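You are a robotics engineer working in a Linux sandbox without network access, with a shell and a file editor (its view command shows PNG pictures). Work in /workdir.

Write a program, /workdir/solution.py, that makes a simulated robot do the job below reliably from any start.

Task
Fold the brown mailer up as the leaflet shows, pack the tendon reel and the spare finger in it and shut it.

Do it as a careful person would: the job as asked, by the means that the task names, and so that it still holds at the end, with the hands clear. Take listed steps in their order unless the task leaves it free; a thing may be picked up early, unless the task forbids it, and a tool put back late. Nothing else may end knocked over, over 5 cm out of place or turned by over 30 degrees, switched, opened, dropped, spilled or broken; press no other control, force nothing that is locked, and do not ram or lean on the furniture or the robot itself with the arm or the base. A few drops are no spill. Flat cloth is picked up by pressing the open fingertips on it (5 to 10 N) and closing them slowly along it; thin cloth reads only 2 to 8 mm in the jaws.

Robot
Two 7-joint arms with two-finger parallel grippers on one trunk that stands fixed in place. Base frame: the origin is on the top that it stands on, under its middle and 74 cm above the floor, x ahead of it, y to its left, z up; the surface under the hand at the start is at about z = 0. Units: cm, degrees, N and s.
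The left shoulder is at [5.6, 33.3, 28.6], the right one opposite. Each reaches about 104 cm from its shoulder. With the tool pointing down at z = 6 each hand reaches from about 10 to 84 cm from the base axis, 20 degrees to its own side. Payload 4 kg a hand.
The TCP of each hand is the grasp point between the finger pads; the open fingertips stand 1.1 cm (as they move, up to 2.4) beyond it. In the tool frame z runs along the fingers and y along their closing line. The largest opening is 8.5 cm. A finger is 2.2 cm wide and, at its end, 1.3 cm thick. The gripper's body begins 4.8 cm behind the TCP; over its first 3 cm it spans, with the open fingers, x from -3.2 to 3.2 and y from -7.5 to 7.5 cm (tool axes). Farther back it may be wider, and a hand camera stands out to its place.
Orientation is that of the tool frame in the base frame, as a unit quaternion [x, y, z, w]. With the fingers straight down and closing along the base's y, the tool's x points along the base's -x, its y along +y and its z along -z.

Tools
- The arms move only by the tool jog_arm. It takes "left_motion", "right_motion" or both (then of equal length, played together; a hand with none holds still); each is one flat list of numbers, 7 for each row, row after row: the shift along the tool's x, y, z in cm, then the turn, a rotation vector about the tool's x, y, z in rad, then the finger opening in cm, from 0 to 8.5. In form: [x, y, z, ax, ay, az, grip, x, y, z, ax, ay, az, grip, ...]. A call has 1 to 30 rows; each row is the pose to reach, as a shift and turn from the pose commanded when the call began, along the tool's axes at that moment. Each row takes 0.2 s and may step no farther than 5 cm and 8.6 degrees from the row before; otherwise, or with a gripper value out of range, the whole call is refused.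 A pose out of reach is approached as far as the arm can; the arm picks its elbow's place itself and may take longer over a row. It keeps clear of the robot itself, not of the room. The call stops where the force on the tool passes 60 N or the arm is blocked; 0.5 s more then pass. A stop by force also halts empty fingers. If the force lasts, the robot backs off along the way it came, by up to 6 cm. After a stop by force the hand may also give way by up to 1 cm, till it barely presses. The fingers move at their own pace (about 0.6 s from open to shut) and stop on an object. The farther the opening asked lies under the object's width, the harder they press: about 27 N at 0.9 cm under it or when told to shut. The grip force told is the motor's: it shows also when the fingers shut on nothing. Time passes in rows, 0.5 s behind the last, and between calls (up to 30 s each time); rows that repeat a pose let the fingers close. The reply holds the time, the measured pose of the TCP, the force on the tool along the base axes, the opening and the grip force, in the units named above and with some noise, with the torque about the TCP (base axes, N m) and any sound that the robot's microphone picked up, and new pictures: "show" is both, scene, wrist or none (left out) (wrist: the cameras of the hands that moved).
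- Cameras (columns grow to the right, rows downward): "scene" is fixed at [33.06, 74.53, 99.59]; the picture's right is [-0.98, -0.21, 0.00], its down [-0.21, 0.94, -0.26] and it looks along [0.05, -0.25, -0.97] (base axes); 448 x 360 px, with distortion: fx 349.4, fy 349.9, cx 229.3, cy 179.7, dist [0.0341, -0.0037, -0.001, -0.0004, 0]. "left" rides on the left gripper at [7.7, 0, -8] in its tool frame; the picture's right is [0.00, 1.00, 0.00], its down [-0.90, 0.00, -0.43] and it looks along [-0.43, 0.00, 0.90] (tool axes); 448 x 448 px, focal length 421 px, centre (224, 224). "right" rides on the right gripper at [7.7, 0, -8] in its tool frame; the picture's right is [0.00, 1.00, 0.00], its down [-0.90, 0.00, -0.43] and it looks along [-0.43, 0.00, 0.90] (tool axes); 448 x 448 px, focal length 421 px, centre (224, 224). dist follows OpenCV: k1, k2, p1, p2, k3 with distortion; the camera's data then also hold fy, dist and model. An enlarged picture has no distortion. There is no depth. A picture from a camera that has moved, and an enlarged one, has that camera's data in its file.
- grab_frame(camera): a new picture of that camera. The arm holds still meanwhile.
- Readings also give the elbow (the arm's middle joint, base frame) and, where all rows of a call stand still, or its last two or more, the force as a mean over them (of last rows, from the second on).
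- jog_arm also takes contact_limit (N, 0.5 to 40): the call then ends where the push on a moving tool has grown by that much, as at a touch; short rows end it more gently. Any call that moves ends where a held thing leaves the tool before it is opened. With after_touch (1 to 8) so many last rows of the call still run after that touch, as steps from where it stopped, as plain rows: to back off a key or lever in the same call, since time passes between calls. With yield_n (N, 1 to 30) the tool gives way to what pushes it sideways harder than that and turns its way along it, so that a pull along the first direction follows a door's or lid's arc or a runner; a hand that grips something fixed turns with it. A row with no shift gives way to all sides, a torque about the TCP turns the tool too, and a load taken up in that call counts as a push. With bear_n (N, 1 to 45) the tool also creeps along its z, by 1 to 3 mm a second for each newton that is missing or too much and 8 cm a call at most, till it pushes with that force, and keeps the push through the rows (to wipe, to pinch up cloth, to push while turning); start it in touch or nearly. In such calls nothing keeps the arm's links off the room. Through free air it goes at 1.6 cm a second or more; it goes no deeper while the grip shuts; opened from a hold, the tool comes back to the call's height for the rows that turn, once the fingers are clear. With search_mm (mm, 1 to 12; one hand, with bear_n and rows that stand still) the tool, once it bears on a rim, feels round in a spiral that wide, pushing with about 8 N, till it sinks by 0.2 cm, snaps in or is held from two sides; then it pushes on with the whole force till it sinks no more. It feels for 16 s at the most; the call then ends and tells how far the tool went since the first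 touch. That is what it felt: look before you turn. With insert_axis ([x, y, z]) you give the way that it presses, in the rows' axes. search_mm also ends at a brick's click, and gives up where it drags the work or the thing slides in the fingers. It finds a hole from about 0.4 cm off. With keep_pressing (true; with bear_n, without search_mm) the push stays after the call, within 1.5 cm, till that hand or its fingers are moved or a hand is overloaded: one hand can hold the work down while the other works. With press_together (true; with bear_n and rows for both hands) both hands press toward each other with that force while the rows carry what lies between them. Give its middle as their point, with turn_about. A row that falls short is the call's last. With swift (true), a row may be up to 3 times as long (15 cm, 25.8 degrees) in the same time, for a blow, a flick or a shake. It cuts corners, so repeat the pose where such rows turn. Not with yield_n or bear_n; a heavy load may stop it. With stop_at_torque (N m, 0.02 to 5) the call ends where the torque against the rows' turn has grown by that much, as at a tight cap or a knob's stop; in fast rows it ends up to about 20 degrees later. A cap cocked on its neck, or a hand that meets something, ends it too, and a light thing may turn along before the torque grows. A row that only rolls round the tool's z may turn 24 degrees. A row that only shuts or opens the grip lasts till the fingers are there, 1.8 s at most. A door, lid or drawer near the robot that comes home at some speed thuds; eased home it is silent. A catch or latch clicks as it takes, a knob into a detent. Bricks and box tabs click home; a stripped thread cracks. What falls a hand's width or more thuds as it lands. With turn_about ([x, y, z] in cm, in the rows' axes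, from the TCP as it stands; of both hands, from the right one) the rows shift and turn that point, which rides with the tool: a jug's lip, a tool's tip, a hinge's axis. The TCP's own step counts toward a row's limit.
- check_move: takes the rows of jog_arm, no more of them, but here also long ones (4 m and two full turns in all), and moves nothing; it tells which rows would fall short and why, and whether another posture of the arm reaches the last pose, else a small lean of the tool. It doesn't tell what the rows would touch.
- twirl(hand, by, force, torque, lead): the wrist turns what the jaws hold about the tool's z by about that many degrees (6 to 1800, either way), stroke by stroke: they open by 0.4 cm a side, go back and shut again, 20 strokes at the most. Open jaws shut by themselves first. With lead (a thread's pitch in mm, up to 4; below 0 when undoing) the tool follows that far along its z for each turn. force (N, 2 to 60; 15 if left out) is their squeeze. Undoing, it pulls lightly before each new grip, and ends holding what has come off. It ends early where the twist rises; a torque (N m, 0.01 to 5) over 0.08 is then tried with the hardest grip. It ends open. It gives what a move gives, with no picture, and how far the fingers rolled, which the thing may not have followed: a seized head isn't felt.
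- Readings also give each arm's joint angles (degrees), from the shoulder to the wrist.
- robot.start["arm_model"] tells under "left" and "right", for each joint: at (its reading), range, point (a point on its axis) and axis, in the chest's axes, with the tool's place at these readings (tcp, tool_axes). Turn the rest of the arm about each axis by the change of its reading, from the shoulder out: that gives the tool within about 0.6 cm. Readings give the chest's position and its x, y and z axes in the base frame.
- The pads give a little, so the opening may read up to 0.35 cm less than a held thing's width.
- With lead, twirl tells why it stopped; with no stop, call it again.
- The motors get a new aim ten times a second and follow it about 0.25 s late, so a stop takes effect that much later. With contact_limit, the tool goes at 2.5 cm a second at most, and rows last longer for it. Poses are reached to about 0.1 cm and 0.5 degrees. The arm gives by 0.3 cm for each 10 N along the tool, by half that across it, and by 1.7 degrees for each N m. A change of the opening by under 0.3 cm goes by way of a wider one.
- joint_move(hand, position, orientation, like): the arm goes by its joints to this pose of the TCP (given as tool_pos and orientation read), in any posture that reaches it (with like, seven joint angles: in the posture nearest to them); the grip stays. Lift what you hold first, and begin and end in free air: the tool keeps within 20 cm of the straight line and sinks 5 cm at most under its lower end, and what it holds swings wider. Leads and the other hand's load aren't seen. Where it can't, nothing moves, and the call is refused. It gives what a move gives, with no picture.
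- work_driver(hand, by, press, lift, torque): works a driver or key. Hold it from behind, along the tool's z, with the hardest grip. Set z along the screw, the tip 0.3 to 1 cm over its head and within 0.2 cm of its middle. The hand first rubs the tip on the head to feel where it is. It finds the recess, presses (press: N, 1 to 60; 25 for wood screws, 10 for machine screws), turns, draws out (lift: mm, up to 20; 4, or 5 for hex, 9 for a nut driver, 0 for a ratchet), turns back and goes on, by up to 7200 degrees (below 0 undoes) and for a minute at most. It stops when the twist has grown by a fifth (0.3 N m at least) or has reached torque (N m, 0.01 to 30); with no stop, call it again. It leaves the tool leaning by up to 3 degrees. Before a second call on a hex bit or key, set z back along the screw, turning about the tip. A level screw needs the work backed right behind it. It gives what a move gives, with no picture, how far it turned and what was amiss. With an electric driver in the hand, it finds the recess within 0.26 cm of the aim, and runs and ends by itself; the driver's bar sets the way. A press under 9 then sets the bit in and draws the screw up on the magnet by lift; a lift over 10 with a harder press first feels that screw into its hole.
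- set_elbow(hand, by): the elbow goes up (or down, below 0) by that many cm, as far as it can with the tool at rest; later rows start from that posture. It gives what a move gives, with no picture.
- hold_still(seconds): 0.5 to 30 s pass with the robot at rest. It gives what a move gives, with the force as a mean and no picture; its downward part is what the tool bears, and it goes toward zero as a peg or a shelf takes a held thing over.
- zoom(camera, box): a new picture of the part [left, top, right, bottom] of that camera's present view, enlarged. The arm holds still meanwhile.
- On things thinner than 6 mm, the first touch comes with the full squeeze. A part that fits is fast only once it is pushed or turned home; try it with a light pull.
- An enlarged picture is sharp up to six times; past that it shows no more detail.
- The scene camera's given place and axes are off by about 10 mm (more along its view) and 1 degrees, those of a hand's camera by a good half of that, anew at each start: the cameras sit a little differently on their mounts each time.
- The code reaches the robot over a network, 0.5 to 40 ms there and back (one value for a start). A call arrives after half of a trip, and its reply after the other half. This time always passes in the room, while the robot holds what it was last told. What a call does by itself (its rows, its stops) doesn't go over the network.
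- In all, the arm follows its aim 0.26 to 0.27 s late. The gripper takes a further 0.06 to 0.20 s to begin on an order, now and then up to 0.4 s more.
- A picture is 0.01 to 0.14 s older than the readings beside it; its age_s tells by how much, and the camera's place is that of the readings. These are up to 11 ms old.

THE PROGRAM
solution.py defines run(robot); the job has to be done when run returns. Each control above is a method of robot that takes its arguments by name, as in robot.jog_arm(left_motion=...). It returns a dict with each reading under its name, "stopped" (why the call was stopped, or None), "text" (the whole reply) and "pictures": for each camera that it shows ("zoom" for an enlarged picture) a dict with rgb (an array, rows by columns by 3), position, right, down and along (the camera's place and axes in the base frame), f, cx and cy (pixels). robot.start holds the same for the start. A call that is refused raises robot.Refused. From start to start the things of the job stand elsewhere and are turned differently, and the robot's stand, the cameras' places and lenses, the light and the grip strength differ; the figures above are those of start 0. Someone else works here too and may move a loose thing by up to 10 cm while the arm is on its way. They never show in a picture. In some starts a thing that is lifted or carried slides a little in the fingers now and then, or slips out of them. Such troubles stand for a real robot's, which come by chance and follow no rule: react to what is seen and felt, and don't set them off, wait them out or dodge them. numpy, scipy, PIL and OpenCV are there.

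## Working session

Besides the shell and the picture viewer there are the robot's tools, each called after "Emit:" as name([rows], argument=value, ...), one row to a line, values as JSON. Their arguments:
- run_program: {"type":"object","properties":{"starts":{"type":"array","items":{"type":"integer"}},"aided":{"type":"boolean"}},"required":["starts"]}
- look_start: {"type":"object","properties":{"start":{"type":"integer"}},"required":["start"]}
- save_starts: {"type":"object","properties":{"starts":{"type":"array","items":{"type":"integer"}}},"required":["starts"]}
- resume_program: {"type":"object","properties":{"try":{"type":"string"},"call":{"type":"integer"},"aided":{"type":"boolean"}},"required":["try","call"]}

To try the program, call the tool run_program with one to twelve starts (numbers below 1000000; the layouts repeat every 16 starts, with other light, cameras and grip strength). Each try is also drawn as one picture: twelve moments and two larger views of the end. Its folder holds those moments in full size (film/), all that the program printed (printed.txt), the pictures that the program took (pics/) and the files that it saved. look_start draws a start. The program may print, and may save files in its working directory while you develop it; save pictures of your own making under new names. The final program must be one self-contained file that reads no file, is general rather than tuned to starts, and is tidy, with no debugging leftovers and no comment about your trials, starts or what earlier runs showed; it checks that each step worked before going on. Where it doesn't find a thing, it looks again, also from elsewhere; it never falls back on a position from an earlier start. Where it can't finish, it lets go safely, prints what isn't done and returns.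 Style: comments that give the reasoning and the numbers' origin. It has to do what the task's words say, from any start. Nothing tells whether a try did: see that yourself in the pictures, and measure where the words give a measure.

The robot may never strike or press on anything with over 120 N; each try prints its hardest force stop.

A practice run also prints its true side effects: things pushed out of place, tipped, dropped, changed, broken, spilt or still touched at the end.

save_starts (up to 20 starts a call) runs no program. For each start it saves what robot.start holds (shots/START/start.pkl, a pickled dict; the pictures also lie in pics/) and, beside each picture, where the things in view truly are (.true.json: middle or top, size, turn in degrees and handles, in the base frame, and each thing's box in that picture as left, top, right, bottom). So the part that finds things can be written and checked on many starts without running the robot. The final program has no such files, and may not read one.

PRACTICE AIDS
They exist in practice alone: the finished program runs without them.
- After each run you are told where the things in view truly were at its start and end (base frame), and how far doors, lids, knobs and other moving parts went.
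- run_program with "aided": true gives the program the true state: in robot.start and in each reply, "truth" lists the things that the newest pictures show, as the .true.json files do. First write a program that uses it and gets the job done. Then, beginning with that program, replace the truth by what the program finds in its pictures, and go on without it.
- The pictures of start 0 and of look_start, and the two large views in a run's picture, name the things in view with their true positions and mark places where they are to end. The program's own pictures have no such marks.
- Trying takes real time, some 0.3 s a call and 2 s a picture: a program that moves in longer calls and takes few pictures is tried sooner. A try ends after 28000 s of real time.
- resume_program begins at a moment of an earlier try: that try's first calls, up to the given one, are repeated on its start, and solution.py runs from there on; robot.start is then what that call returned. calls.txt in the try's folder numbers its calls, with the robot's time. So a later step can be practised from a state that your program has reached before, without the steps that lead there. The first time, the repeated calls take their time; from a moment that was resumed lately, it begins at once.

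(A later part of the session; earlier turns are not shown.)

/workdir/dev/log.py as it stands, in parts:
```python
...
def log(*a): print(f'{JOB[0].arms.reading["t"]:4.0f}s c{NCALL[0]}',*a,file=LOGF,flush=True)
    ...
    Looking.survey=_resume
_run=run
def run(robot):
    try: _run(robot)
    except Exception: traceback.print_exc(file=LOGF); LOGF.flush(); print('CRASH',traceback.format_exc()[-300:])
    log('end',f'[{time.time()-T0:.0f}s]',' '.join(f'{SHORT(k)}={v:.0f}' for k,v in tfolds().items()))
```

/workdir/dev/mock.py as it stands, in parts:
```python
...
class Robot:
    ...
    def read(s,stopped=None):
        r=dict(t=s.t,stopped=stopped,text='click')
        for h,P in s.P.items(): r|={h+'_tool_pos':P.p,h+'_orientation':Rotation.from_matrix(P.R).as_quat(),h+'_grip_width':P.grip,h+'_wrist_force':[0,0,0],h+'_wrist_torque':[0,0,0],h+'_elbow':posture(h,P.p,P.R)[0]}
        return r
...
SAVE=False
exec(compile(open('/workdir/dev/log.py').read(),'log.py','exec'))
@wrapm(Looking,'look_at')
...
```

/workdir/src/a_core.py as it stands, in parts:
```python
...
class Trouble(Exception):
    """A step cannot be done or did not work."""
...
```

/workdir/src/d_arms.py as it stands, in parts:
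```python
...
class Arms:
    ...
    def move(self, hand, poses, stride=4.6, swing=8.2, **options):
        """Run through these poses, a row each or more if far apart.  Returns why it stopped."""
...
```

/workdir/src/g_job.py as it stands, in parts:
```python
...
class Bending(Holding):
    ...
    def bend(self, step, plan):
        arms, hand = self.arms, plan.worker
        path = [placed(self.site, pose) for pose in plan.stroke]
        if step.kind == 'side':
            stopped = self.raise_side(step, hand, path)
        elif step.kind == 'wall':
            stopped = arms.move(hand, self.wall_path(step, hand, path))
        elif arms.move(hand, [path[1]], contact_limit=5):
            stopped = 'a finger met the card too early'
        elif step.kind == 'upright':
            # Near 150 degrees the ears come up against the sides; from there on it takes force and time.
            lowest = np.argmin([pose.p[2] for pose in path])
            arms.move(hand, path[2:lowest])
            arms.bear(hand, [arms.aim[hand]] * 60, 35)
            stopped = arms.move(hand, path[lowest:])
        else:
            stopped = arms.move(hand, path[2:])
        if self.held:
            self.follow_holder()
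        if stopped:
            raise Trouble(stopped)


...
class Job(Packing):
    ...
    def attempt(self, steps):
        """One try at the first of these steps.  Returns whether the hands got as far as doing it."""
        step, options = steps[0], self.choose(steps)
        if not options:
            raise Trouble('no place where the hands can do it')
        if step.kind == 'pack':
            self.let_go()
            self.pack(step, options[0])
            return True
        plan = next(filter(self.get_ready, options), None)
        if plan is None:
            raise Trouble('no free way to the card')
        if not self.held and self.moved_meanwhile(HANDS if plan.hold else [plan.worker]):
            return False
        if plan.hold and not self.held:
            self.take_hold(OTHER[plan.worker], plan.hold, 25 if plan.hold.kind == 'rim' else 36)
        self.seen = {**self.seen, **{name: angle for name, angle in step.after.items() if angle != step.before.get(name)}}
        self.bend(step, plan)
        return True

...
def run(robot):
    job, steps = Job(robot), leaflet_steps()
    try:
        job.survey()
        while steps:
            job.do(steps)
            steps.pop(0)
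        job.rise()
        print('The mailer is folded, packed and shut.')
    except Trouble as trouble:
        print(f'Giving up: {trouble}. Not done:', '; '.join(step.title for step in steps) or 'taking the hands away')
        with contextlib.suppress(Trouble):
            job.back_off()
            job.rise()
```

Emit:
run_program(starts=[0,3,5,9,13,14], aided=true)

```text
start 0: the program ran to its end; ended at 353 s after 189 calls; force stops 0; side effects: none; picture: runs/065_start0/film.png
truly, at the start (base frame, cm): brown mailer middle [23.5, 43.9, 0.1], turned -108.0 degrees; tendon reel middle [57.8, 48.8, 0.9], turned 62.0 degrees; brown mailer inside top [23.8, 43.8, 0.3], turned -108.0 degrees; spare finger middle [43.0, 64.9, 1.0], turned -116.0 degrees; brown mailer left inner wall middle [29.2, 61.3, 0.1], turned to -0.0 degrees (shut 90.0, open 0.0); brown mailer left wall top middle [28.2, 58.2, 0.1], turned to -0.0 degrees (shut 90.0, open 0.0); brown mailer left front ear middle [19.2, 56.6, 0.1], turned to -0.0 degrees (shut 90.0, open 0.0); brown mailer left outer wall middle [27.2, 55.1, 0.1], turned to -0.0 degrees (shut 90.0, open 0.0); leaflet middle [61.1, 22.2, 13.3], turned -132.0 degrees; brown mailer right lid wing middle [35.7, 29.4, 0.1], turned to 0.0 degrees (shut 90.0, open 0.0); brown mailer left back ear middle [34.4, 51.5, 0.1], turned to 0.0 degrees (shut 90.0, open 0.0); brown mailer right back ear middle [27.7, 31.3, 0.1], turned to 0.0 degrees (shut 90.0, open 0.0); brown mailer front wall middle [15.8, 46.5, 0.1], turned to 0.0 degrees (shut 90.0, open 0.0); brown mailer right inner wall middle [17.7, 26.6, 0.1], turned to -0.0 degrees (shut 90.0, open 0.0); brown mailer right wall top middle [18.7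, 29.6, 0.1], turned to -0.0 degrees (shut 90.0, open 0.0); brown mailer right outer wall middle [19.7, 32.8, 0.1], turned to -0.0 degrees (shut 90.0, open 0.0)
truly, at the end (base frame, cm): brown mailer middle [25.5, 47.8, 0.1], turned -109.0 degrees; tendon reel middle [57.8, 48.8, 0.9], turned 62.0 degrees; brown mailer inside top [25.8, 47.6, 0.3], turned -109.0 degrees; spare finger middle [43.0, 64.9, 1.0], turned -116.0 degrees; brown mailer right back ear middle [29.5, 35.1, 0.1], turned to 0.1 degrees (shut 90.0, open 0.0); brown mailer right lid wing middle [37.5, 33.0, 0.1], turned to 0.1 degrees (shut 90.0, open 0.0); brown mailer right wall top middle [20.5, 33.5, 0.1], turned to 0.0 degrees (shut 90.0, open 0.0); brown mailer right inner wall middle [19.5, 30.5, 0.1], turned to -0.0 degrees (shut 90.0, open 0.0); brown mailer right outer wall middle [21.6, 36.6, 0.1], turned to 0.0 degrees (shut 90.0, open 0.0); brown mailer lid middle [40.7, 42.4, 0.1], turned to 0.0 degrees (shut 90.0, open 0.0); brown mailer back wall middle [33.2, 45.1, 0.1], turned to -0.0 degrees (shut 90.0, open 0.0); leaflet middle [61.1, 22.2, 13.3], turned -132.0 degrees; brown mailer tuck flap middle [48.0, 39.9, 0.1], turned to -0.0 degrees (shut 90.0, open 0.0); brown mailer right front ear middle [14.4, 40.3, 0.1], turned to -0.0 degrees (shut 90.0, open 0.0); brown mailer left outer wall middle [29.3, 58.9, 0.1], turned to 0.0 degrees (shut 90.0, open 0.0); brown mailer front wall middle [17.8, 50.4, 0.1], turned to 0.3 degrees (shut 90.0, open 0.0)
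truly, parts that move: brown mailer left inner wall turns from 90 (shut) to 0 (open) degrees: -0 at the start, -0 to -0 on the way, -0 at the end; brown mailer left wall top turns from 90 (shut) to 0 (open) degrees: -0 at the start, -0 to -0 on the way, -0 at the end; brown mailer left front ear turns from 90 (shut) to 0 (open) degrees: -0 at the start, -0 to -0 on the way, -0 at the end; brown mailer left outer wall turns from 90 (shut) to 0 (open) degrees: -0 at the start, -0 to 0.1 on the way, 0 at the end; brown mailer right lid wing turns from 90 (shut) to 0 (open) degrees: 0 at the start, 0 to 0.1 on the way, 0.1 at the end; brown mailer left back ear turns from 90 (shut) to 0 (open) degrees: 0 at the start, 0 to 0.1 on the way, 0.1 at the end; brown mailer right back ear turns from 90 (shut) to 0 (open) degrees: 0 at the start, 0 to 0.1 on the way, 0.1 at the end; brown mailer front wall turns from 90 (shut) to 0 (open) degrees: 0 at the start, 0 to 0.3 on the way, 0.3 at the end
Trying again to raise the front wall: it did not stay.
Trying again to raise the front wall: it did not stay.
Trying again to raise the front wall: it did not stay.
Trying again to raise the front wall: it did not stay.
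Trying again to raise the front wall: it did not stay.
Trying again to raise the front wall: it did not stay.
Giving up: it failed time and again. Not done: raise the front wall; raise the back wall; set the back wall upright; fold in the left back ear; fold in the left front ear; fold in the right back ear; fold in the right front ear; raise the right side; roll in and lock the right side; raise the left side; roll in and lock the left side; pack the tendon reel; pack the spare finger; bend the left lid wing; bend the right lid wing; bend the tuck flap; shut the lid

start 3: the program ran to its end; ended at 354 s after 187 calls; force stops 0; side effects: none; picture: runs/065_start3/film.png
truly, at the start (base frame, cm): brown mailer middle [27.3, 42.4, 0.1], turned -99.0 degrees; tendon reel middle [54.5, 58.3, 0.9], turned -154.0 degrees; brown mailer inside top [27.7, 42.3, 0.3], turned -99.0 degrees; spare finger middle [38.5, 62.0, 1.0], turned 118.0 degrees; brown mailer left lid wing middle [44.8, 49.8, 0.1], turned to 0.0 degrees (shut 90.0, open 0.0); brown mailer left back ear middle [36.8, 51.7, 0.1], turned to 0.0 degrees (shut 90.0, open 0.0); brown mailer left inner wall middle [30.0, 60.5, 0.1], turned to -0.0 degrees (shut 90.0, open 0.0); silica gel jar middle [68.6, 75.7, 21.9], turned -135.0 degrees; lid middle [68.6, 75.7, 27.4], turned -135.0 degrees; brown mailer left wall top middle [29.5, 57.3, 0.1], turned to -0.0 degrees (shut 90.0, open 0.0); brown mailer left outer wall middle [29.0, 54.0, 0.1], turned to -0.0 degrees (shut 90.0, open 0.0); brown mailer lid middle [43.2, 40.0, 0.1], turned to -0.0 degrees (shut 90.0, open 0.0); brown mailer back wall middle [35.3, 41.2, 0.1], turned to -0.0 degrees (shut 90.0, open 0.0); brown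 mailer tuck flap middle [50.8, 38.8, 0.1], turned to -0.0 degrees (shut 90.0, open 0.0); leaflet middle [56.8, 19.4, 13.3], turned -128.0 degrees; brown mailer left front ear middle [21.0, 54.1, 0.1], turned to -0.0 degrees (shut 90.0, open 0.0)
truly, at the end (base frame, cm): brown mailer middle [28.8, 45.3, 0.1], turned -99.0 degrees; tendon reel middle [54.5, 58.3, 0.9], turned -154.0 degrees; brown mailer inside top [29.2, 45.2, 0.3], turned -99.0 degrees; spare finger middle [38.6, 62.4, 1.0], turned 106.0 degrees; leaflet middle [56.8, 19.4, 13.3], turned -128.0 degrees; brown mailer left front ear middle [22.7, 57.1, 0.1], turned to -0.0 degrees (shut 90.0, open 0.0); brown mailer right back ear middle [35.0, 33.4, 0.1], turned to 0.2 degrees (shut 90.0, open 0.0); brown mailer right inner wall middle [25.8, 27.2, 0.1], turned to -0.0 degrees (shut 90.0, open 0.0); brown mailer right wall top middle [26.3, 30.4, 0.1], turned to -0.0 degrees (shut 90.0, open 0.0); brown mailer right lid wing middle [43.2, 32.8, 0.1], turned to 0.1 degrees (shut 90.0, open 0.0); brown mailer right outer wall middle [26.9, 33.7, 0.1], turned to 0.0 degrees (shut 90.0, open 0.0); brown mailer front wall middle [20.8, 46.6, 0.1], turned to 0.1 degrees (shut 90.0, open 0.0); brown mailer left outer wall middle [30.7, 56.9, 0.1], turned to 0.0 degrees (shut 90.0, open 0.0); brown mailer left wall top middle [31.3, 60.1, 0.1], turned to 0.0 degrees (shut 90.0, open 0.0); brown mailer left inner wall middle [31.8, 63.3, 0.1], turned to 0.0 degrees (shut 90.0, open 0.0); brown mailer back wall middle [36.9, 43.9, 0.1], turned to -0.0 degrees (shut 90.0, open 0.0)
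truly, parts that move: brown mailer left lid wing turns from 90 (shut) to 0 (open) degrees: 0 at the start, 0 to 0.1 on the way, 0.1 at the end; brown mailer left back ear turns from 90 (shut) to 0 (open) degrees: 0 at the start, 0 to 0.1 on the way, 0.1 at the end; brown mailer left inner wall turns from 90 (shut) to 0 (open) degrees: -0 at the start, -0 to -0 on the way, 0 at the end; brown mailer left wall top turns from 90 (shut) to 0 (open) degrees: -0 at the start, -0 to -0 on the way, 0 at the end; brown mailer left outer wall turns from 90 (shut) to 0 (open) degrees: -0 at the start, -0 to 0.3 on the way, 0 at the end; brown mailer lid turns from 90 (shut) to 0 (open) degrees: -0 at the start, -0 to 0.1 on the way, 0 at the end; brown mailer back wall turns from 90 (shut) to 0 (open) degrees: -0 at the start, -0 to -0 on the way, -0 at the end; brown mailer tuck flap turns from 90 (shut) to 0 (open) degrees: -0 at the start, -0 to -0 on the way, -0 at the end
Trying again to raise the front wall: it did not stay.
Trying again to raise the front wall: it did not stay.
Trying again to raise the front wall: it did not stay.
Trying again to raise the front wall: it did not stay.
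Trying again to raise the front wall: it did not stay.
Trying again to raise the front wall: it did not stay.
Giving up: it failed time and again. Not done: raise the front wall; raise the back wall; set the back wall upright; fold in the left back ear; fold in the left front ear; fold in the right back ear; fold in the right front ear; raise the right side; roll in and lock the right side; raise the left side; roll in and lock the left side; pack the tendon reel; pack the spare finger; bend the left lid wing; bend the right lid wing; bend the tuck flap; shut the lid

start 5: the program ran to its end; ended at 325 s after 176 calls; force stops 0; side effects: none; picture: runs/065_start5/film.png
truly, at the start (base frame, cm): brown mailer middle [28.1, 37.4, 0.1], turned 152.0 degrees; tendon reel middle [47.4, 46.3, 0.9], turned 112.0 degrees; spare finger middle [35.7, 58.2, 1.0], turned -154.0 degrees; silica gel jar middle [61.5, 68.6, 21.9], turned -135.0 degrees; lid middle [61.5, 68.6, 27.4], turned -135.0 degrees; leaflet middle [45.4, 5.0, 13.3], turned -139.0 degrees; desiccant pot middle [68.6, 78.5, 17.8], turned -135.0 degrees; brown mailer front wall middle [31.9, 44.5, 0.1], turned to 0.0 degrees (shut 90.0, open 0.0); brown mailer right front ear middle [22.4, 49.4, 0.1], turned to -0.0 degrees (shut 90.0, open 0.0); brown mailer left outer wall middle [38.5, 31.9, 0.1], turned to -0.0 degrees (shut 90.0, open 0.0); brown mailer left lid wing middle [29.3, 18.4, 0.1], turned to 0.0 degrees (shut 90.0, open 0.0); brown mailer left wall top middle [41.4, 30.3, 0.1], turned to -0.0 degrees (shut 90.0, open 0.0); brown mailer left inner wall middle [44.3, 28.8, 0.1], turned to -0.0 degrees (shut 90.0, open 0.0); brown mailer left back ear middle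 [33.8, 25.3, 0.1], turned to 0.0 degrees (shut 90.0, open 0.0); brown mailer right outer wall middle [17.7, 42.8, 0.1], turned to -0.0 degrees (shut 90.0, open 0.0); brown mailer tuck flap middle [17.0, 16.3, 0.1], turned to -0.0 degrees (shut 90.0, open 0.0)
truly, at the end (base frame, cm): brown mailer middle [27.8, 37.3, 0.1], turned 153.0 degrees; tendon reel middle [47.4, 46.3, 0.9], turned 112.0 degrees; brown mailer inside top [27.6, 36.9, 0.3], turned 153.0 degrees; spare finger middle [35.7, 58.2, 1.0], turned -154.0 degrees; lid middle [61.5, 68.6, 27.4], turned -135.0 degrees; silica gel jar middle [61.5, 68.6, 21.9], turned -135.0 degrees; leaflet middle [45.4, 5.0, 13.3], turned -139.0 degrees; brown mailer left front ear middle [40.9, 39.7, 0.1], turned to 0.0 degrees (shut 90.0, open 0.0); brown mailer front wall middle [31.4, 44.5, 0.1], turned to 0.1 degrees (shut 90.0, open 0.0); brown mailer left lid wing middle [29.5, 18.3, 0.1], turned to 0.3 degrees (shut 90.0, open 0.0); brown mailer left back ear middle [33.8, 25.4, 0.1], turned to 0.3 degrees (shut 90.0, open 0.0); brown mailer lid middle [20.6, 22.8, 0.1], turned to 0.0 degrees (shut 90.0, open 0.0); brown mailer left outer wall middle [38.3, 32.0, 0.1], turned to 0.0 degrees (shut 90.0, open 0.0); brown mailer back wall middle [24.2, 30.0, 0.1], turned to 0.0 degrees (shut 90.0, open 0.0); brown mailer left wall top middle [41.3, 30.5, 0.1], turned to -0.0 degrees (shut 90.0, open 0.0); brown mailer tuck flap middle [17.2, 15.9, 0.1], turned to -0.0 degrees (shut 90.0, open 0.0)
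truly, parts that move: brown mailer front wall turns from 90 (shut) to 0 (open) degrees: 0 at the start, 0 to 0.2 on the way, 0.1 at the end; brown mailer right front ear turns from 90 (shut) to 0 (open) degrees: -0 at the start, -0 to -0 on the way, -0 at the end; brown mailer left outer wall turns from 90 (shut) to 0 (open) degrees: -0 at the start, -0 to 0.1 on the way, 0 at the end; brown mailer left lid wing turns from 90 (shut) to 0 (open) degrees: 0 at the start, 0 to 0.3 on the way, 0.3 at the end; brown mailer left wall top turns from 90 (shut) to 0 (open) degrees: -0 at the start, -0 to -0 on the way, -0 at the end; brown mailer left inner wall turns from 90 (shut) to 0 (open) degrees: -0 at the start, -0 to -0 on the way, -0 at the end; brown mailer left back ear turns from 90 (shut) to 0 (open) degrees: 0 at the start, 0 to 0.3 on the way, 0.3 at the end; brown mailer right outer wall turns from 90 (shut) to 0 (open) degrees: -0 at the start, -0 to -0 on the way, 0 at the end
Trying again to raise the front wall: it did not stay.
Trying again to raise the front wall: it did not stay.
Trying again to raise the front wall: it did not stay.
Trying again to raise the front wall: it did not stay.
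Trying again to raise the front wall: it did not stay.
Trying again to raise the front wall: it did not stay.
Giving up: it failed time and again. Not done: raise the front wall; raise the back wall; set the back wall upright; fold in the left back ear; fold in the left front ear; fold in the right back ear; fold in the right front ear; raise the right side; roll in and lock the right side; raise the left side; roll in and lock the left side; pack the tendon reel; pack the spare finger; bend the left lid wing; bend the right lid wing; bend the tuck flap; shut the lid

start 9: the program ran to its end; ended at 323 s after 178 calls; force stops 0; side effects: none; picture: runs/065_start9/film.png
truly, at the start (base frame, cm): brown mailer middle [26.4, 39.6, 0.1], turned -158.0 degrees; tendon reel middle [55.7, 57.7, 0.9], turned -153.0 degrees; brown mailer inside top [26.6, 39.2, 0.3], turned -158.0 degrees; spare finger middle [52.3, 42.0, 1.0], turned 34.0 degrees; leaflet middle [59.7, 15.3, 13.3], turned -138.0 degrees; brown mailer tuck flap middle [35.5, 17.5, 0.1], turned to -0.0 degrees (shut 90.0, open 0.0); brown mailer left wall top middle [40.4, 45.3, 0.1], turned to -0.0 degrees (shut 90.0, open 0.0); brown mailer left outer wall middle [37.3, 44.0, 0.1], turned to -0.0 degrees (shut 90.0, open 0.0); brown mailer left front ear middle [33.3, 51.0, 0.1], turned to -0.0 degrees (shut 90.0, open 0.0); brown mailer left inner wall middle [43.4, 46.5, 0.1], turned to -0.0 degrees (shut 90.0, open 0.0); brown mailer left back ear middle [39.3, 36.2, 0.1], turned to 0.0 degrees (shut 90.0, open 0.0); brown mailer front wall middle [23.4, 47.1, 0.1], turned to 0.0 degrees (shut 90.0, open 0.0); brown mailer lid middle [32.6, 24.6, 0.1], turned to -0.0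 degrees (shut 90.0, open 0.0); brown mailer back wall middle [29.5, 32.0, 0.1], turned to -0.0 degrees (shut 90.0, open 0.0); brown mailer left lid wing middle [41.8, 28.3, 0.1], turned to 0.0 degrees (shut 90.0, open 0.0); lid middle [68.6, 75.7, 27.4], turned -135.0 degrees
truly, at the end (base frame, cm): brown mailer middle [26.7, 40.1, 0.1], turned -155.0 degrees; brown mailer inside top [26.9, 39.7, 0.3], turned -155.0 degrees; spare finger middle [52.3, 42.0, 1.0], turned 34.0 degrees; brown mailer left front ear middle [33.0, 51.8, 0.1], turned to 0.1 degrees (shut 90.0, open 0.0); brown mailer front wall middle [23.3, 47.5, 0.1], turned to 0.3 degrees (shut 90.0, open 0.0); brown mailer left outer wall middle [37.4, 45.0, 0.1], turned to 0.0 degrees (shut 90.0, open 0.0); brown mailer left wall top middle [40.4, 46.4, 0.1], turned to -0.0 degrees (shut 90.0, open 0.0); brown mailer left inner wall middle [43.3, 47.8, 0.1], turned to -0.0 degrees (shut 90.0, open 0.0); brown mailer back wall middle [30.1, 32.7, 0.1], turned to 0.0 degrees (shut 90.0, open 0.0); brown mailer lid middle [33.5, 25.4, 0.1], turned to 0.0 degrees (shut 90.0, open 0.0); brown mailer right back ear middle [20.4, 28.4, 0.1], turned to 0.4 degrees (shut 90.0, open 0.0); brown mailer right lid wing middle [24.5, 21.2, 0.1], turned to 0.4 degrees (shut 90.0, open 0.0); brown mailer left back ear middle [39.7, 37.3, 0.1], turned to 0.1 degrees (shut 90.0, open 0.0); brown mailer right outer wall middle [16.0, 35.2, 0.1], turned to 0.0 degrees (shut 90.0, open 0.0); brown mailer tuck flap middle [36.7, 18.5, 0.1], turned to -0.0 degrees (shut 90.0, open 0.0); brown mailer left lid wing middle [42.6, 29.6, 0.1], turned to 0.0 degrees (shut 90.0, open 0.0)
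truly, parts that move: brown mailer tuck flap turns from 90 (shut) to 0 (open) degrees: -0 at the start, -0 to -0 on the way, -0 at the end; brown mailer left wall top turns from 90 (shut) to 0 (open) degrees: -0 at the start, -0 to -0 on the way, -0 at the end; brown mailer left outer wall turns from 90 (shut) to 0 (open) degrees: -0 at the start, -0 to 0.1 on the way, 0 at the end; brown mailer left front ear turns from 90 (shut) to 0 (open) degrees: -0 at the start, -0 to 0.1 on the way, 0.1 at the end; brown mailer left inner wall turns from 90 (shut) to 0 (open) degrees: -0 at the start, -0 to -0 on the way, -0 at the end; brown mailer left back ear turns from 90 (shut) to 0 (open) degrees: 0 at the start, 0 to 0.1 on the way, 0.1 at the end; brown mailer front wall turns from 90 (shut) to 0 (open) degrees: 0 at the start, 0 to 0.5 on the way, 0.3 at the end; brown mailer lid turns from 90 (shut) to 0 (open) degrees: -0 at the start, -0.1 to -0 on the way, 0 at the end
Trying again to raise the front wall: it did not stay.
Trying again to raise the front wall: it did not stay.
Trying again to raise the front wall: it did not stay.
Trying again to raise the front wall: it did not stay.
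Trying again to raise the front wall: it did not stay.
Trying again to raise the front wall: it did not stay.
Giving up: it failed time and again. Not done: raise the front wall; raise the back wall; set the back wall upright; fold in the left back ear; fold in the left front ear; fold in the right back ear; fold in the right front ear; raise the right side; roll in and lock the right side; raise the left side; roll in and lock the left side; pack the tendon reel; pack the spare finger; bend the left lid wing; bend the right lid wing; bend the tuck flap; shut the lid

start 13: the program ran to its end; ended at 315 s after 168 calls; force stops 0; side effects: none; picture: runs/065_start13/film.png
truly, at the start (base frame, cm): brown mailer middle [12.5, 10.9, 0.1], turned -80.0 degrees; tendon reel middle [18.9, 32.5, 0.9], turned -85.0 degrees; brown mailer inside top [12.8, 11.0, 0.3], turned -80.0 degrees; spare finger middle [33.0, 35.0, 1.0], turned -45.0 degrees; leaflet middle [49.2, 5.1, 13.3], turned -93.0 degrees; brown mailer right lid wing middle [30.1, 3.8, 0.1], turned to 0.0 degrees (shut 90.0, open 0.0); brown mailer tuck flap middle [36.0, 14.9, 0.1], turned to -0.0 degrees (shut 90.0, open 0.0); brown mailer lid middle [28.4, 13.6, 0.1], turned to -0.0 degrees (shut 90.0, open 0.0); brown mailer right back ear middle [22.1, 1.7, 0.1], turned to 0.0 degrees (shut 90.0, open 0.0); lid middle [15.0, 62.0, 27.4], turned -90.0 degrees; brown mailer back wall middle [20.5, 12.3, 0.1], turned to -0.0 degrees (shut 90.0, open 0.0); silica gel jar middle [15.0, 62.0, 21.9], turned -90.0 degrees; brown mailer left lid wing middle [26.8, 23.4, 0.1], turned to 0.0 degrees (shut 90.0, open 0.0); brown mailer right outer wall middle [14.4, -0.7, 0.1],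 turned to -0.0 degrees (shut 90.0, open 0.0); brown mailer right wall top middle [15.0, -3.9, 0.1], turned to -0.0 degrees (shut 90.0, open 0.0); brown mailer right inner wall middle [15.5, -7.1, 0.1], turned to -0.0 degrees (shut 90.0, open 0.0)
truly, at the end (base frame, cm): brown mailer middle [12.5, 10.5, 0.1], turned -80.0 degrees; tendon reel middle [18.9, 32.5, 0.9], turned -85.0 degrees; brown mailer inside top [12.9, 10.6, 0.3], turned -80.0 degrees; spare finger middle [33.0, 35.0, 1.0], turned -45.0 degrees; brown mailer left front ear middle [2.9, 19.7, 0.1], turned to 0.0 degrees (shut 90.0, open 0.0); brown mailer front wall middle [4.5, 9.2, 0.1], turned to 0.0 degrees (shut 90.0, open 0.0); brown mailer left outer wall middle [10.6, 22.1, 0.1], turned to 0.1 degrees (shut 90.0, open 0.0); brown mailer left wall top middle [10.0, 25.4, 0.1], turned to -0.0 degrees (shut 90.0, open 0.0); leaflet middle [49.2, 5.1, 13.3], turned -93.0 degrees; brown mailer left inner wall middle [9.5, 28.6, 0.1], turned to -0.0 degrees (shut 90.0, open 0.0); brown mailer right lid wing middle [30.2, 3.4, 0.1], turned to 0.0 degrees (shut 90.0, open 0.0); brown mailer right back ear middle [22.2, 1.4, 0.1], turned to 0.1 degrees (shut 90.0, open 0.0); brown mailer left back ear middle [18.6, 22.4, 0.1], turned to 0.1 degrees (shut 90.0, open 0.0); brown mailer lid middle [28.5, 13.2, 0.1], turned to 0.0 degrees (shut 90.0, open 0.0); brown mailer right front ear middle [6.4, -1.3, 0.1], turned to 0.1 degrees (shut 90.0, open 0.0); brown mailer right wall top middle [15.0, -4.3, 0.1], turned to -0.0 degrees (shut 90.0, open 0.0)
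truly, parts that move: brown mailer right lid wing turns from 90 (shut) to 0 (open) degrees: 0 at the start, 0 to 0 on the way, 0 at the end; brown mailer tuck flap turns from 90 (shut) to 0 (open) degrees: -0 at the start, -0 to -0 on the way, -0 at the end; brown mailer lid turns from 90 (shut) to 0 (open) degrees: -0 at the start, -0 to -0 on the way, 0 at the end; brown mailer right back ear turns from 90 (shut) to 0 (open) degrees: 0 at the start, 0 to 0.1 on the way, 0.1 at the end; brown mailer back wall turns from 90 (shut) to 0 (open) degrees: -0 at the start, -0 to -0 on the way, 0 at the end; brown mailer left lid wing turns from 90 (shut) to 0 (open) degrees: 0 at the start, 0 to 0.1 on the way, 0.1 at the end; brown mailer right outer wall turns from 90 (shut) to 0 (open) degrees: -0 at the start, -0 to 0.1 on the way, 0 at the end; brown mailer right wall top turns from 90 (shut) to 0 (open) degrees: -0 at the start, -0 to -0 on the way, -0 at the end
Trying again to raise the front wall: it did not stay.
Trying again to raise the front wall: it did not stay.
Trying again to raise the front wall: it did not stay.
Trying again to raise the front wall: it did not stay.
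Trying again to raise the front wall: it did not stay.
Trying again to raise the front wall: it did not stay.
Giving up: it failed time and again. Not done: raise the front wall; raise the back wall; set the back wall upright; fold in the left back ear; fold in the left front ear; fold in the right back ear; fold in the right front ear; raise the right side; roll in and lock the right side; raise the left side; roll in and lock the left side; pack the tendon reel; pack the spare finger; bend the left lid wing; bend the right lid wing; bend the tuck flap; shut the lid

start 14: the program ran to its end; ended at 352 s after 171 calls; force stops 0; side effects: none; picture: runs/065_start14/film.png
truly, at the start (base frame, cm): brown mailer middle [19.0, -21.0, 0.1], turned 99.0 degrees; tendon reel middle [28.0, -43.8, 0.9], turned 81.0 degrees; brown mailer inside top [18.6, -21.1, 0.3], turned 99.0 degrees; spare finger middle [19.8, -55.6, 1.0], turned -101.0 degrees; lid middle [10.0, -77.0, 27.4], turned 90.0 degrees; silica gel jar middle [10.0, -77.0, 21.9], turned 90.0 degrees; desiccant pot middle [12.0, -89.0, 17.8], turned 90.0 degrees; brown mailer right front ear middle [25.3, -9.2, 0.1], turned to -0.0 degrees (shut 90.0, open 0.0); brown mailer front wall middle [27.1, -19.7, 0.1], turned to 0.0 degrees (shut 90.0, open 0.0); brown mailer right wall top middle [16.7, -6.1, 0.1], turned to -0.0 degrees (shut 90.0, open 0.0); brown mailer right outer wall middle [17.2, -9.4, 0.1], turned to -0.0 degrees (shut 90.0, open 0.0); brown mailer right inner wall middle [16.2, -2.9, 0.1], turned to -0.0 degrees (shut 90.0, open 0.0); brown mailer left front ear middle [28.6, -30.3, 0.1], turned to -0.0 degrees (shut 90.0, open 0.0); brown mailer right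 back ear middle [9.5, -11.7, 0.1], turned to 0.0 degrees (shut 90.0, open 0.0); brown mailer back wall middle [11.0, -22.3, 0.1], turned to -0.0 degrees (shut 90.0, open 0.0); brown mailer left outer wall middle [20.9, -32.6, 0.1], turned to -0.0 degrees (shut 90.0, open 0.0)
truly, at the end (base frame, cm): brown mailer middle [19.2, -20.8, 0.1], turned 99.0 degrees; tendon reel middle [28.0, -43.8, 0.9], turned 81.0 degrees; brown mailer inside top [18.8, -20.9, 0.3], turned 99.0 degrees; spare finger middle [19.8, -55.6, 1.0], turned -101.0 degrees; brown mailer right front ear middle [25.4, -9.1, 0.1], turned to 0.0 degrees (shut 90.0, open 0.0); brown mailer front wall middle [27.2, -19.6, 0.1], turned to 0.0 degrees (shut 90.0, open 0.0); brown mailer right wall top middle [16.9, -5.9, 0.1], turned to -0.0 degrees (shut 90.0, open 0.0); brown mailer right inner wall middle [16.4, -2.8, 0.1], turned to -0.0 degrees (shut 90.0, open 0.0); brown mailer right outer wall middle [17.4, -9.2, 0.1], turned to 0.0 degrees (shut 90.0, open 0.0); brown mailer right back ear middle [9.6, -11.5, 0.1], turned to 0.1 degrees (shut 90.0, open 0.0); brown mailer right lid wing middle [1.6, -13.5, 0.1], turned to 0.0 degrees (shut 90.0, open 0.0); brown mailer back wall middle [11.1, -22.1, 0.1], turned to 0.0 degrees (shut 90.0, open 0.0); brown mailer left front ear middle [28.7, -30.1, 0.1], turned to 0.0 degrees (shut 90.0, open 0.0); brown mailer lid middle [3.2, -23.3, 0.1], turned to 0.0 degrees (shut 90.0, open 0.0); brown mailer left outer wall middle [21.0, -32.4, 0.1], turned to 0.0 degrees (shut 90.0, open 0.0); brown mailer tuck flap middle [-4.4, -24.5, 0.1], turned to -0.0 degrees (shut 90.0, open 0.0)
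truly, parts that move: brown mailer right front ear turns from 90 (shut) to 0 (open) degrees: -0 at the start, -0 to -0 on the way, 0 at the end; brown mailer front wall turns from 90 (shut) to 0 (open) degrees: 0 at the start, 0 to 0 on the way, 0 at the end; brown mailer right wall top turns from 90 (shut) to 0 (open) degrees: -0 at the start, -0 to -0 on the way, -0 at the end; brown mailer right outer wall turns from 90 (shut) to 0 (open) degrees: -0 at the start, -0 to 0.1 on the way, 0 at the end; brown mailer right inner wall turns from 90 (shut) to 0 (open) degrees: -0 at the start, -0 to -0 on the way, -0 at the end; brown mailer left front ear turns from 90 (shut) to 0 (open) degrees: -0 at the start, -0 to -0 on the way, 0 at the end; brown mailer right back ear turns from 90 (shut) to 0 (open) degrees: 0 at the start, 0 to 0.1 on the way, 0.1 at the end; brown mailer back wall turns from 90 (shut) to 0 (open) degrees: -0 at the start, -0 to 0.1 on the way, 0 at the end
Trying again to raise the front wall: it did not stay.
Trying again to raise the front wall: it did not stay.
Trying again to raise the front wall: it did not stay.
Trying again to raise the front wall: it did not stay.
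Trying again to raise the front wall: it did not stay.
Trying again to raise the front wall: it did not stay.
Giving up: it failed time and again. Not done: raise the front wall; raise the back wall; set the back wall upright; fold in the left back ear; fold in the left front ear; fold in the right back ear; fold in the right front ear; raise the right side; roll in and lock the right side; raise the left side; roll in and lock the left side; pack the tendon reel; pack the spare finger; bend the left lid wing; bend the right lid wing; bend the tuck flap; shut the lid
```

```bash
cd /workdir; python - <<'E'
p='src/g_job.py'; s=open(p).read()
l="        self.seen = {**self.seen, **{name: angle for name, angle in step.after.items() if angle != step.before.get(name)}}\n"
s=s.replace(l,"")
s=s.replace('''            stopped = arms.move(hand, path[2:])
        if self.held:''','''            stopped = arms.move(hand, path[2:])
'''+l+'''        if self.held:''')
s=s.replace('''        elif arms.move(hand, [path[1]], contact_limit=5):
            stopped = 'a finger met the card too early'
''','''        elif arms.move(hand, [path[1]], contact_limit=5):
            raise Trouble('a finger met the card too early')
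''')
s=s.replace('''Not done:', '; '.join(step.title for step in steps) or 'taking the hands away')''','''Not done:', '; '.join(step.title for step in steps) or 'taking the hands away')''')
open(p,'w').write(s)
p='dev/log.py'; s=open(p).read()
s=s.replace("_run=run\n","""_run=run
_print=print
def print(*a,**k):
    if 'file' in k: return _print(*a,**k)
    log('PRINT',*a); t=' '.join(map(str,a))
    if not t.startswith('Trying'): _print(t[:110])
""")
open(p,'w').write(s)
E
./build CHEAT=True; head -n 12 runs/065_start0/log.txt | cut -c1-420; grep -h survey runs/065*/log.txt | cut -c1-62; tail -qn1 runs/065*/log.txt
```

```text
  70s c44 survey [  23.37   43.89 -108.25] [ 0.  -0.1 -0.3] Table(yaw=-135.0, low=array([-87.5, -26.5]), high=array([35. , 43.5])) [  61.13   22.33 -132.65] [(array([  42.98,   64.82, -115.26]), array([0.1, 0. , 0.7])), (array([57.7 , 48.86,  0.  ]), array([  0. ,   0.1, -62. ]))] [array([ 0.07,  0.55,  0.81,  0.01, -0.33,  0.67]), array([ 0.04,  0.15, -0.19, -0.04,  0.42, -0.06])]
  70s c44 == 0 raise the front wall [112s] [  23.4   43.9 -108.3]
  86s c50   glance1 prior [ 0.  -0.1 -0.3] fit [-0.3 -0.1  0.1] 0.90/0.22 
  94s c55    stop: stopped in row 4 (right hand): the arm was blocked; the commanded pose is now the measured one
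  94s c55   hold right base [-1.9  5.   0.7] lean 35 g 6.37
  94s c55   bend left m 2.4 axis [-0.2 -0.   1. ] cam [ 0. -1.  0.] tip [ -4.8 -12.2   0.2]
  95s c56    stop: stopped in row 1 (right hand): the held thing left the tool; the commanded pose is now the measured one
 108s c60    stop: stopped in row 6 (right hand): the held thing left the tool; the commanded pose is now the measured one
 123s c69   find2 prior [-0.2  0.1  0.1] err [ 0.   0.  -0.5] 0.96/0.05 fw=2(0) 
 123s c69   NOT DONE
 131s c74   glance3 prior [ 0.   0.  -0.5] fit [-0.5 -0.1 -0.2] 0.90/0.21 
 139s c79    stop: stopped in row 4 (right hand): the arm was blocked; the commanded pose is now the measured one
  70s c44 survey [  23.37   43.89 -108.25] [ 0.  -0.1 -0.3] Ta
  66s c44 survey [ 12.52  10.93 -80.57] [ 0.   0.  -0.6] Table
  74s c45 survey [ 19.03 -20.91  99.08] [0.1 0.  0.1] Table(ya
  69s c44 survey [ 27.21  42.29 -98.49] [ 0.1 -0.1  0.5] Table
  63s c44 survey [ 28.15  37.28 152.19] [-0.1  0.1  0.2] Table
  72s c46 survey [  26.41   39.5  -157.6 ] [0.  0.1 0.4] Table
 353s c188 end [600s] liw=-0 lwt=-0 lfe=-0 low=0 rwing=0 lbe=0 rbe=0 fw=0 riw=-0 rwt=0 row=0 tf=-0 lwing=0 bw=-0 lid=0 rfe=-0
 315s c167 end [525s] rwing=0 tf=-0 lid=0 rbe=0 bw=0 lwing=0 row=0 rwt=-0 riw=-0 lbe=0 low=0 lwt=-0 liw=-0 fw=0 lfe=0 rfe=0
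 352s c170 end [580s] rfe=0 fw=0 rwt=-0 row=0 riw=-0 lfe=0 rbe=0 bw=0 low=0 liw=-0 lwt=-0 rwing=0 lid=0 lbe=0 tf=-0 lwing=0
 354s c186 end [607s] lwing=0 lbe=0 liw=0 lwt=0 low=0 lid=0 bw=-0 tf=-0 lfe=-0 riw=-0 rwing=0 rwt=-0 rbe=0 row=0 fw=0 rfe=0
 325s c175 end [536s] fw=0 rfe=-0 low=0 lwing=0 lwt=-0 liw=-0 lbe=0 row=0 tf=-0 lid=0 bw=0 lfe=0 rwt=0 riw=-0 rbe=0 rwing=0
 323s c177 end [537s] tf=-0 lwt=-0 low=0 lfe=0 liw=-0 lbe=0 fw=0 lid=0 bw=0 lwing=0 rbe=0 rwing=0 rfe=-0 row=0 rwt=0 riw=0
```

Emit:
run_program(starts=[3,14], aided=true)

```text
start 3: the program ran to its end; ended at 521 s after 233 calls; force stops 0; side effects: none; picture: runs/066_start3/film.png
truly, at the start (base frame, cm): brown mailer middle [27.3, 42.4, 0.1], turned -99.0 degrees; tendon reel middle [54.5, 58.3, 0.9], turned -154.0 degrees; brown mailer inside top [27.7, 42.3, 0.3], turned -99.0 degrees; spare finger middle [38.5, 62.0, 1.0], turned 118.0 degrees; brown mailer left lid wing middle [44.8, 49.8, 0.1], turned to 0.0 degrees (shut 90.0, open 0.0); brown mailer left back ear middle [36.8, 51.7, 0.1], turned to 0.0 degrees (shut 90.0, open 0.0); brown mailer left inner wall middle [30.0, 60.5, 0.1], turned to -0.0 degrees (shut 90.0, open 0.0); silica gel jar middle [68.6, 75.7, 21.9], turned -135.0 degrees; lid middle [68.6, 75.7, 27.4], turned -135.0 degrees; brown mailer left wall top middle [29.5, 57.3, 0.1], turned to -0.0 degrees (shut 90.0, open 0.0); brown mailer left outer wall middle [29.0, 54.0, 0.1], turned to -0.0 degrees (shut 90.0, open 0.0); brown mailer lid middle [43.2, 40.0, 0.1], turned to -0.0 degrees (shut 90.0, open 0.0); brown mailer back wall middle [35.3, 41.2, 0.1], turned to -0.0 degrees (shut 90.0, open 0.0); brown mailer tuck flap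 middle [50.8, 38.8, 0.1], turned to -0.0 degrees (shut 90.0, open 0.0); leaflet middle [56.8, 19.4, 13.3], turned -128.0 degrees; brown mailer left front ear middle [21.0, 54.1, 0.1], turned to -0.0 degrees (shut 90.0, open 0.0)
truly, at the end (base frame, cm): brown mailer middle [27.6, 40.3, 0.1], turned 121.0 degrees; tendon reel middle [54.5, 58.3, 0.9], turned -154.0 degrees; brown mailer inside top [27.2, 40.1, 0.3], turned 121.0 degrees; spare finger middle [38.5, 62.0, 1.0], turned 116.0 degrees; brown mailer left lid wing middle [25.3, 27.3, 9.8], turned to 0.1 degrees (shut 90.0, open 0.0); brown mailer front wall middle [32.8, 43.4, 3.0], turned to 71.0 degrees (shut 90.0, open 0.0); brown mailer lid middle [20.1, 35.8, 9.8], turned to -43.2 degrees (shut 90.0, open 0.0); brown mailer tuck flap middle [15.6, 33.0, 15.3], turned to -0.5 degrees (shut 90.0, open 0.0); leaflet middle [56.8, 19.4, 13.3], turned -128.0 degrees; brown mailer left front ear middle [38.3, 34.3, 2.8], turned to -0.8 degrees (shut 90.0, open 0.0); brown mailer left back ear middle [26.9, 28.2, 3.0], turned to -45.6 degrees (shut 90.0, open 0.0); brown mailer left inner wall middle [37.0, 24.6, 0.2], turned to 0.0 degrees (shut 90.0, open 0.0); brown mailer right lid wing middle [15.0, 44.3, 9.8], turned to 0.0 degrees (shut 90.0, open 0.0); brown mailer left wall top middle [35.4, 27.4, 0.2], turned to 0.0 degrees (shut 90.0, open 0.0); brown mailer right front ear middle [27.2, 52.6, 2.8], turned to -0.8 degrees (shut 90.0, open 0.0); brown mailer back wall middle [23.1, 37.6, 3.2], turned to 89.2 degrees (shut 90.0, open 0.0)
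truly, parts that move: brown mailer left lid wing turns from 90 (shut) to 0 (open) degrees: 0 at the start, 0 to 0.1 on the way, 0.1 at the end; brown mailer left back ear turns from 90 (shut) to 0 (open) degrees: 0 at the start, -80.3 to 0.1 on the way, -45.6 at the end; brown mailer left inner wall turns from 90 (shut) to 0 (open) degrees: -0 at the start, -0 to -0 on the way, 0 at the end; brown mailer left wall top turns from 90 (shut) to 0 (open) degrees: -0 at the start, -0 to -0 on the way, 0 at the end; brown mailer left outer wall turns from 90 (shut) to 0 (open) degrees: -0 at the start, -0 to 0.6 on the way, 0.6 at the end; brown mailer lid turns from 90 (shut) to 0 (open) degrees: -0 at the start, -79.8 to 33.7 on the way, -43.2 at the end; brown mailer back wall turns from 90 (shut) to 0 (open) degrees: -0 at the start, -0.4 to 167.2 on the way, 89.2 at the end; brown mailer tuck flap turns from 90 (shut) to 0 (open) degrees: -0 at the start, -4 to 8.3 on the way, -0.5 at the end
Giving up: it failed time and again. Not done: fold in the left back ear; fold in the left front ear; fold in

start 14: the program ran to its end; ended at 486 s after 237 calls; force stops 0; side effects: none; picture: runs/066_start14/film.png
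truly, at the start (base frame, cm): brown mailer middle [19.0, -21.0, 0.1], turned 99.0 degrees; tendon reel middle [28.0, -43.8, 0.9], turned 81.0 degrees; brown mailer inside top [18.6, -21.1, 0.3], turned 99.0 degrees; spare finger middle [19.8, -55.6, 1.0], turned -101.0 degrees; lid middle [10.0, -77.0, 27.4], turned 90.0 degrees; silica gel jar middle [10.0, -77.0, 21.9], turned 90.0 degrees; desiccant pot middle [12.0, -89.0, 17.8], turned 90.0 degrees; brown mailer right front ear middle [25.3, -9.2, 0.1], turned to -0.0 degrees (shut 90.0, open 0.0); brown mailer front wall middle [27.1, -19.7, 0.1], turned to 0.0 degrees (shut 90.0, open 0.0); brown mailer right wall top middle [16.7, -6.1, 0.1], turned to -0.0 degrees (shut 90.0, open 0.0); brown mailer right outer wall middle [17.2, -9.4, 0.1], turned to -0.0 degrees (shut 90.0, open 0.0); brown mailer right inner wall middle [16.2, -2.9, 0.1], turned to -0.0 degrees (shut 90.0, open 0.0); brown mailer left front ear middle [28.6, -30.3, 0.1], turned to -0.0 degrees (shut 90.0, open 0.0); brown mailer right back ear middle [9.5, -11.7, 0.1], turned to 0.0 degrees (shut 90.0, open 0.0); brown mailer back wall middle [11.0, -22.3, 0.1], turned to -0.0 degrees (shut 90.0, open 0.0); brown mailer left outer wall middle [20.9, -32.6, 0.1], turned to -0.0 degrees (shut 90.0, open 0.0)
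truly, at the end (base frame, cm): brown mailer middle [24.7, -9.4, 0.1], turned -160.0 degrees; tendon reel middle [28.0, -43.8, 0.9], turned 81.0 degrees; brown mailer inside top [24.9, -9.7, 0.3], turned -160.0 degrees; spare finger middle [19.8, -55.6, 1.0], turned -101.0 degrees; brown mailer right front ear middle [12.6, -7.3, 2.8], turned to -0.9 degrees (shut 90.0, open 0.0); brown mailer front wall middle [22.6, -3.7, 3.0], turned to 71.3 degrees (shut 90.0, open 0.0); brown mailer right lid wing middle [21.0, -28.0, 0.1], turned to 0.1 degrees (shut 90.0, open 0.0); brown mailer right outer wall middle [13.7, -13.4, 0.1], turned to -0.0 degrees (shut 90.0, open 0.0); brown mailer tuck flap middle [32.9, -31.7, 0.1], turned to -0.0 degrees (shut 90.0, open 0.0); brown mailer right wall top middle [10.6, -14.6, 0.1], turned to -0.4 degrees (shut 90.0, open 0.0); brown mailer right inner wall middle [7.5, -15.7, 0.1], turned to 0.4 degrees (shut 90.0, open 0.0); brown mailer lid middle [30.3, -24.5, 0.1], turned to 0.0 degrees (shut 90.0, open 0.0); brown mailer left front ear middle [32.6, 0.0, 2.8], turned to -0.9 degrees (shut 90.0, open 0.0); brown mailer right back ear middle [17.5, -20.5, 0.1], turned to 0.2 degrees (shut 90.0, open 0.0); brown mailer back wall middle [27.5, -17.0, 0.1], turned to 0.0 degrees (shut 90.0, open 0.0); brown mailer left outer wall middle [35.8, -5.3, 0.1], turned to -0.0 degrees (shut 90.0, open 0.0)
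truly, parts that move: brown mailer right front ear turns from 90 (shut) to 0 (open) degrees: -0 at the start, -1 to -0 on the way, -0.9 at the end; brown mailer front wall turns from 90 (shut) to 0 (open) degrees: 0 at the start, 0 to 91.4 on the way, 71.3 at the end; brown mailer right wall top turns from 90 (shut) to 0 (open) degrees: -0 at the start, -0.6 to -0 on the way, -0.4 at the end; brown mailer right outer wall turns from 90 (shut) to 0 (open) degrees: -0 at the start, -0.1 to 0.1 on the way, -0 at the end; brown mailer right inner wall turns from 90 (shut) to 0 (open) degrees: -0 at the start, -0 to 0.6 on the way, 0.4 at the end; brown mailer left front ear turns from 90 (shut) to 0 (open) degrees: -0 at the start, -1 to -0 on the way, -0.9 at the end; brown mailer right back ear turns from 90 (shut) to 0 (open) degrees: 0 at the start, 0 to 0.2 on the way, 0.2 at the end; brown mailer back wall turns from 90 (shut) to 0 (open) degrees: -0 at the start, -0.1 to 0.1 on the way, 0 at the end
Giving up: it failed time and again. Not done: raise the back wall; set the back wall upright; fold in the lef
```

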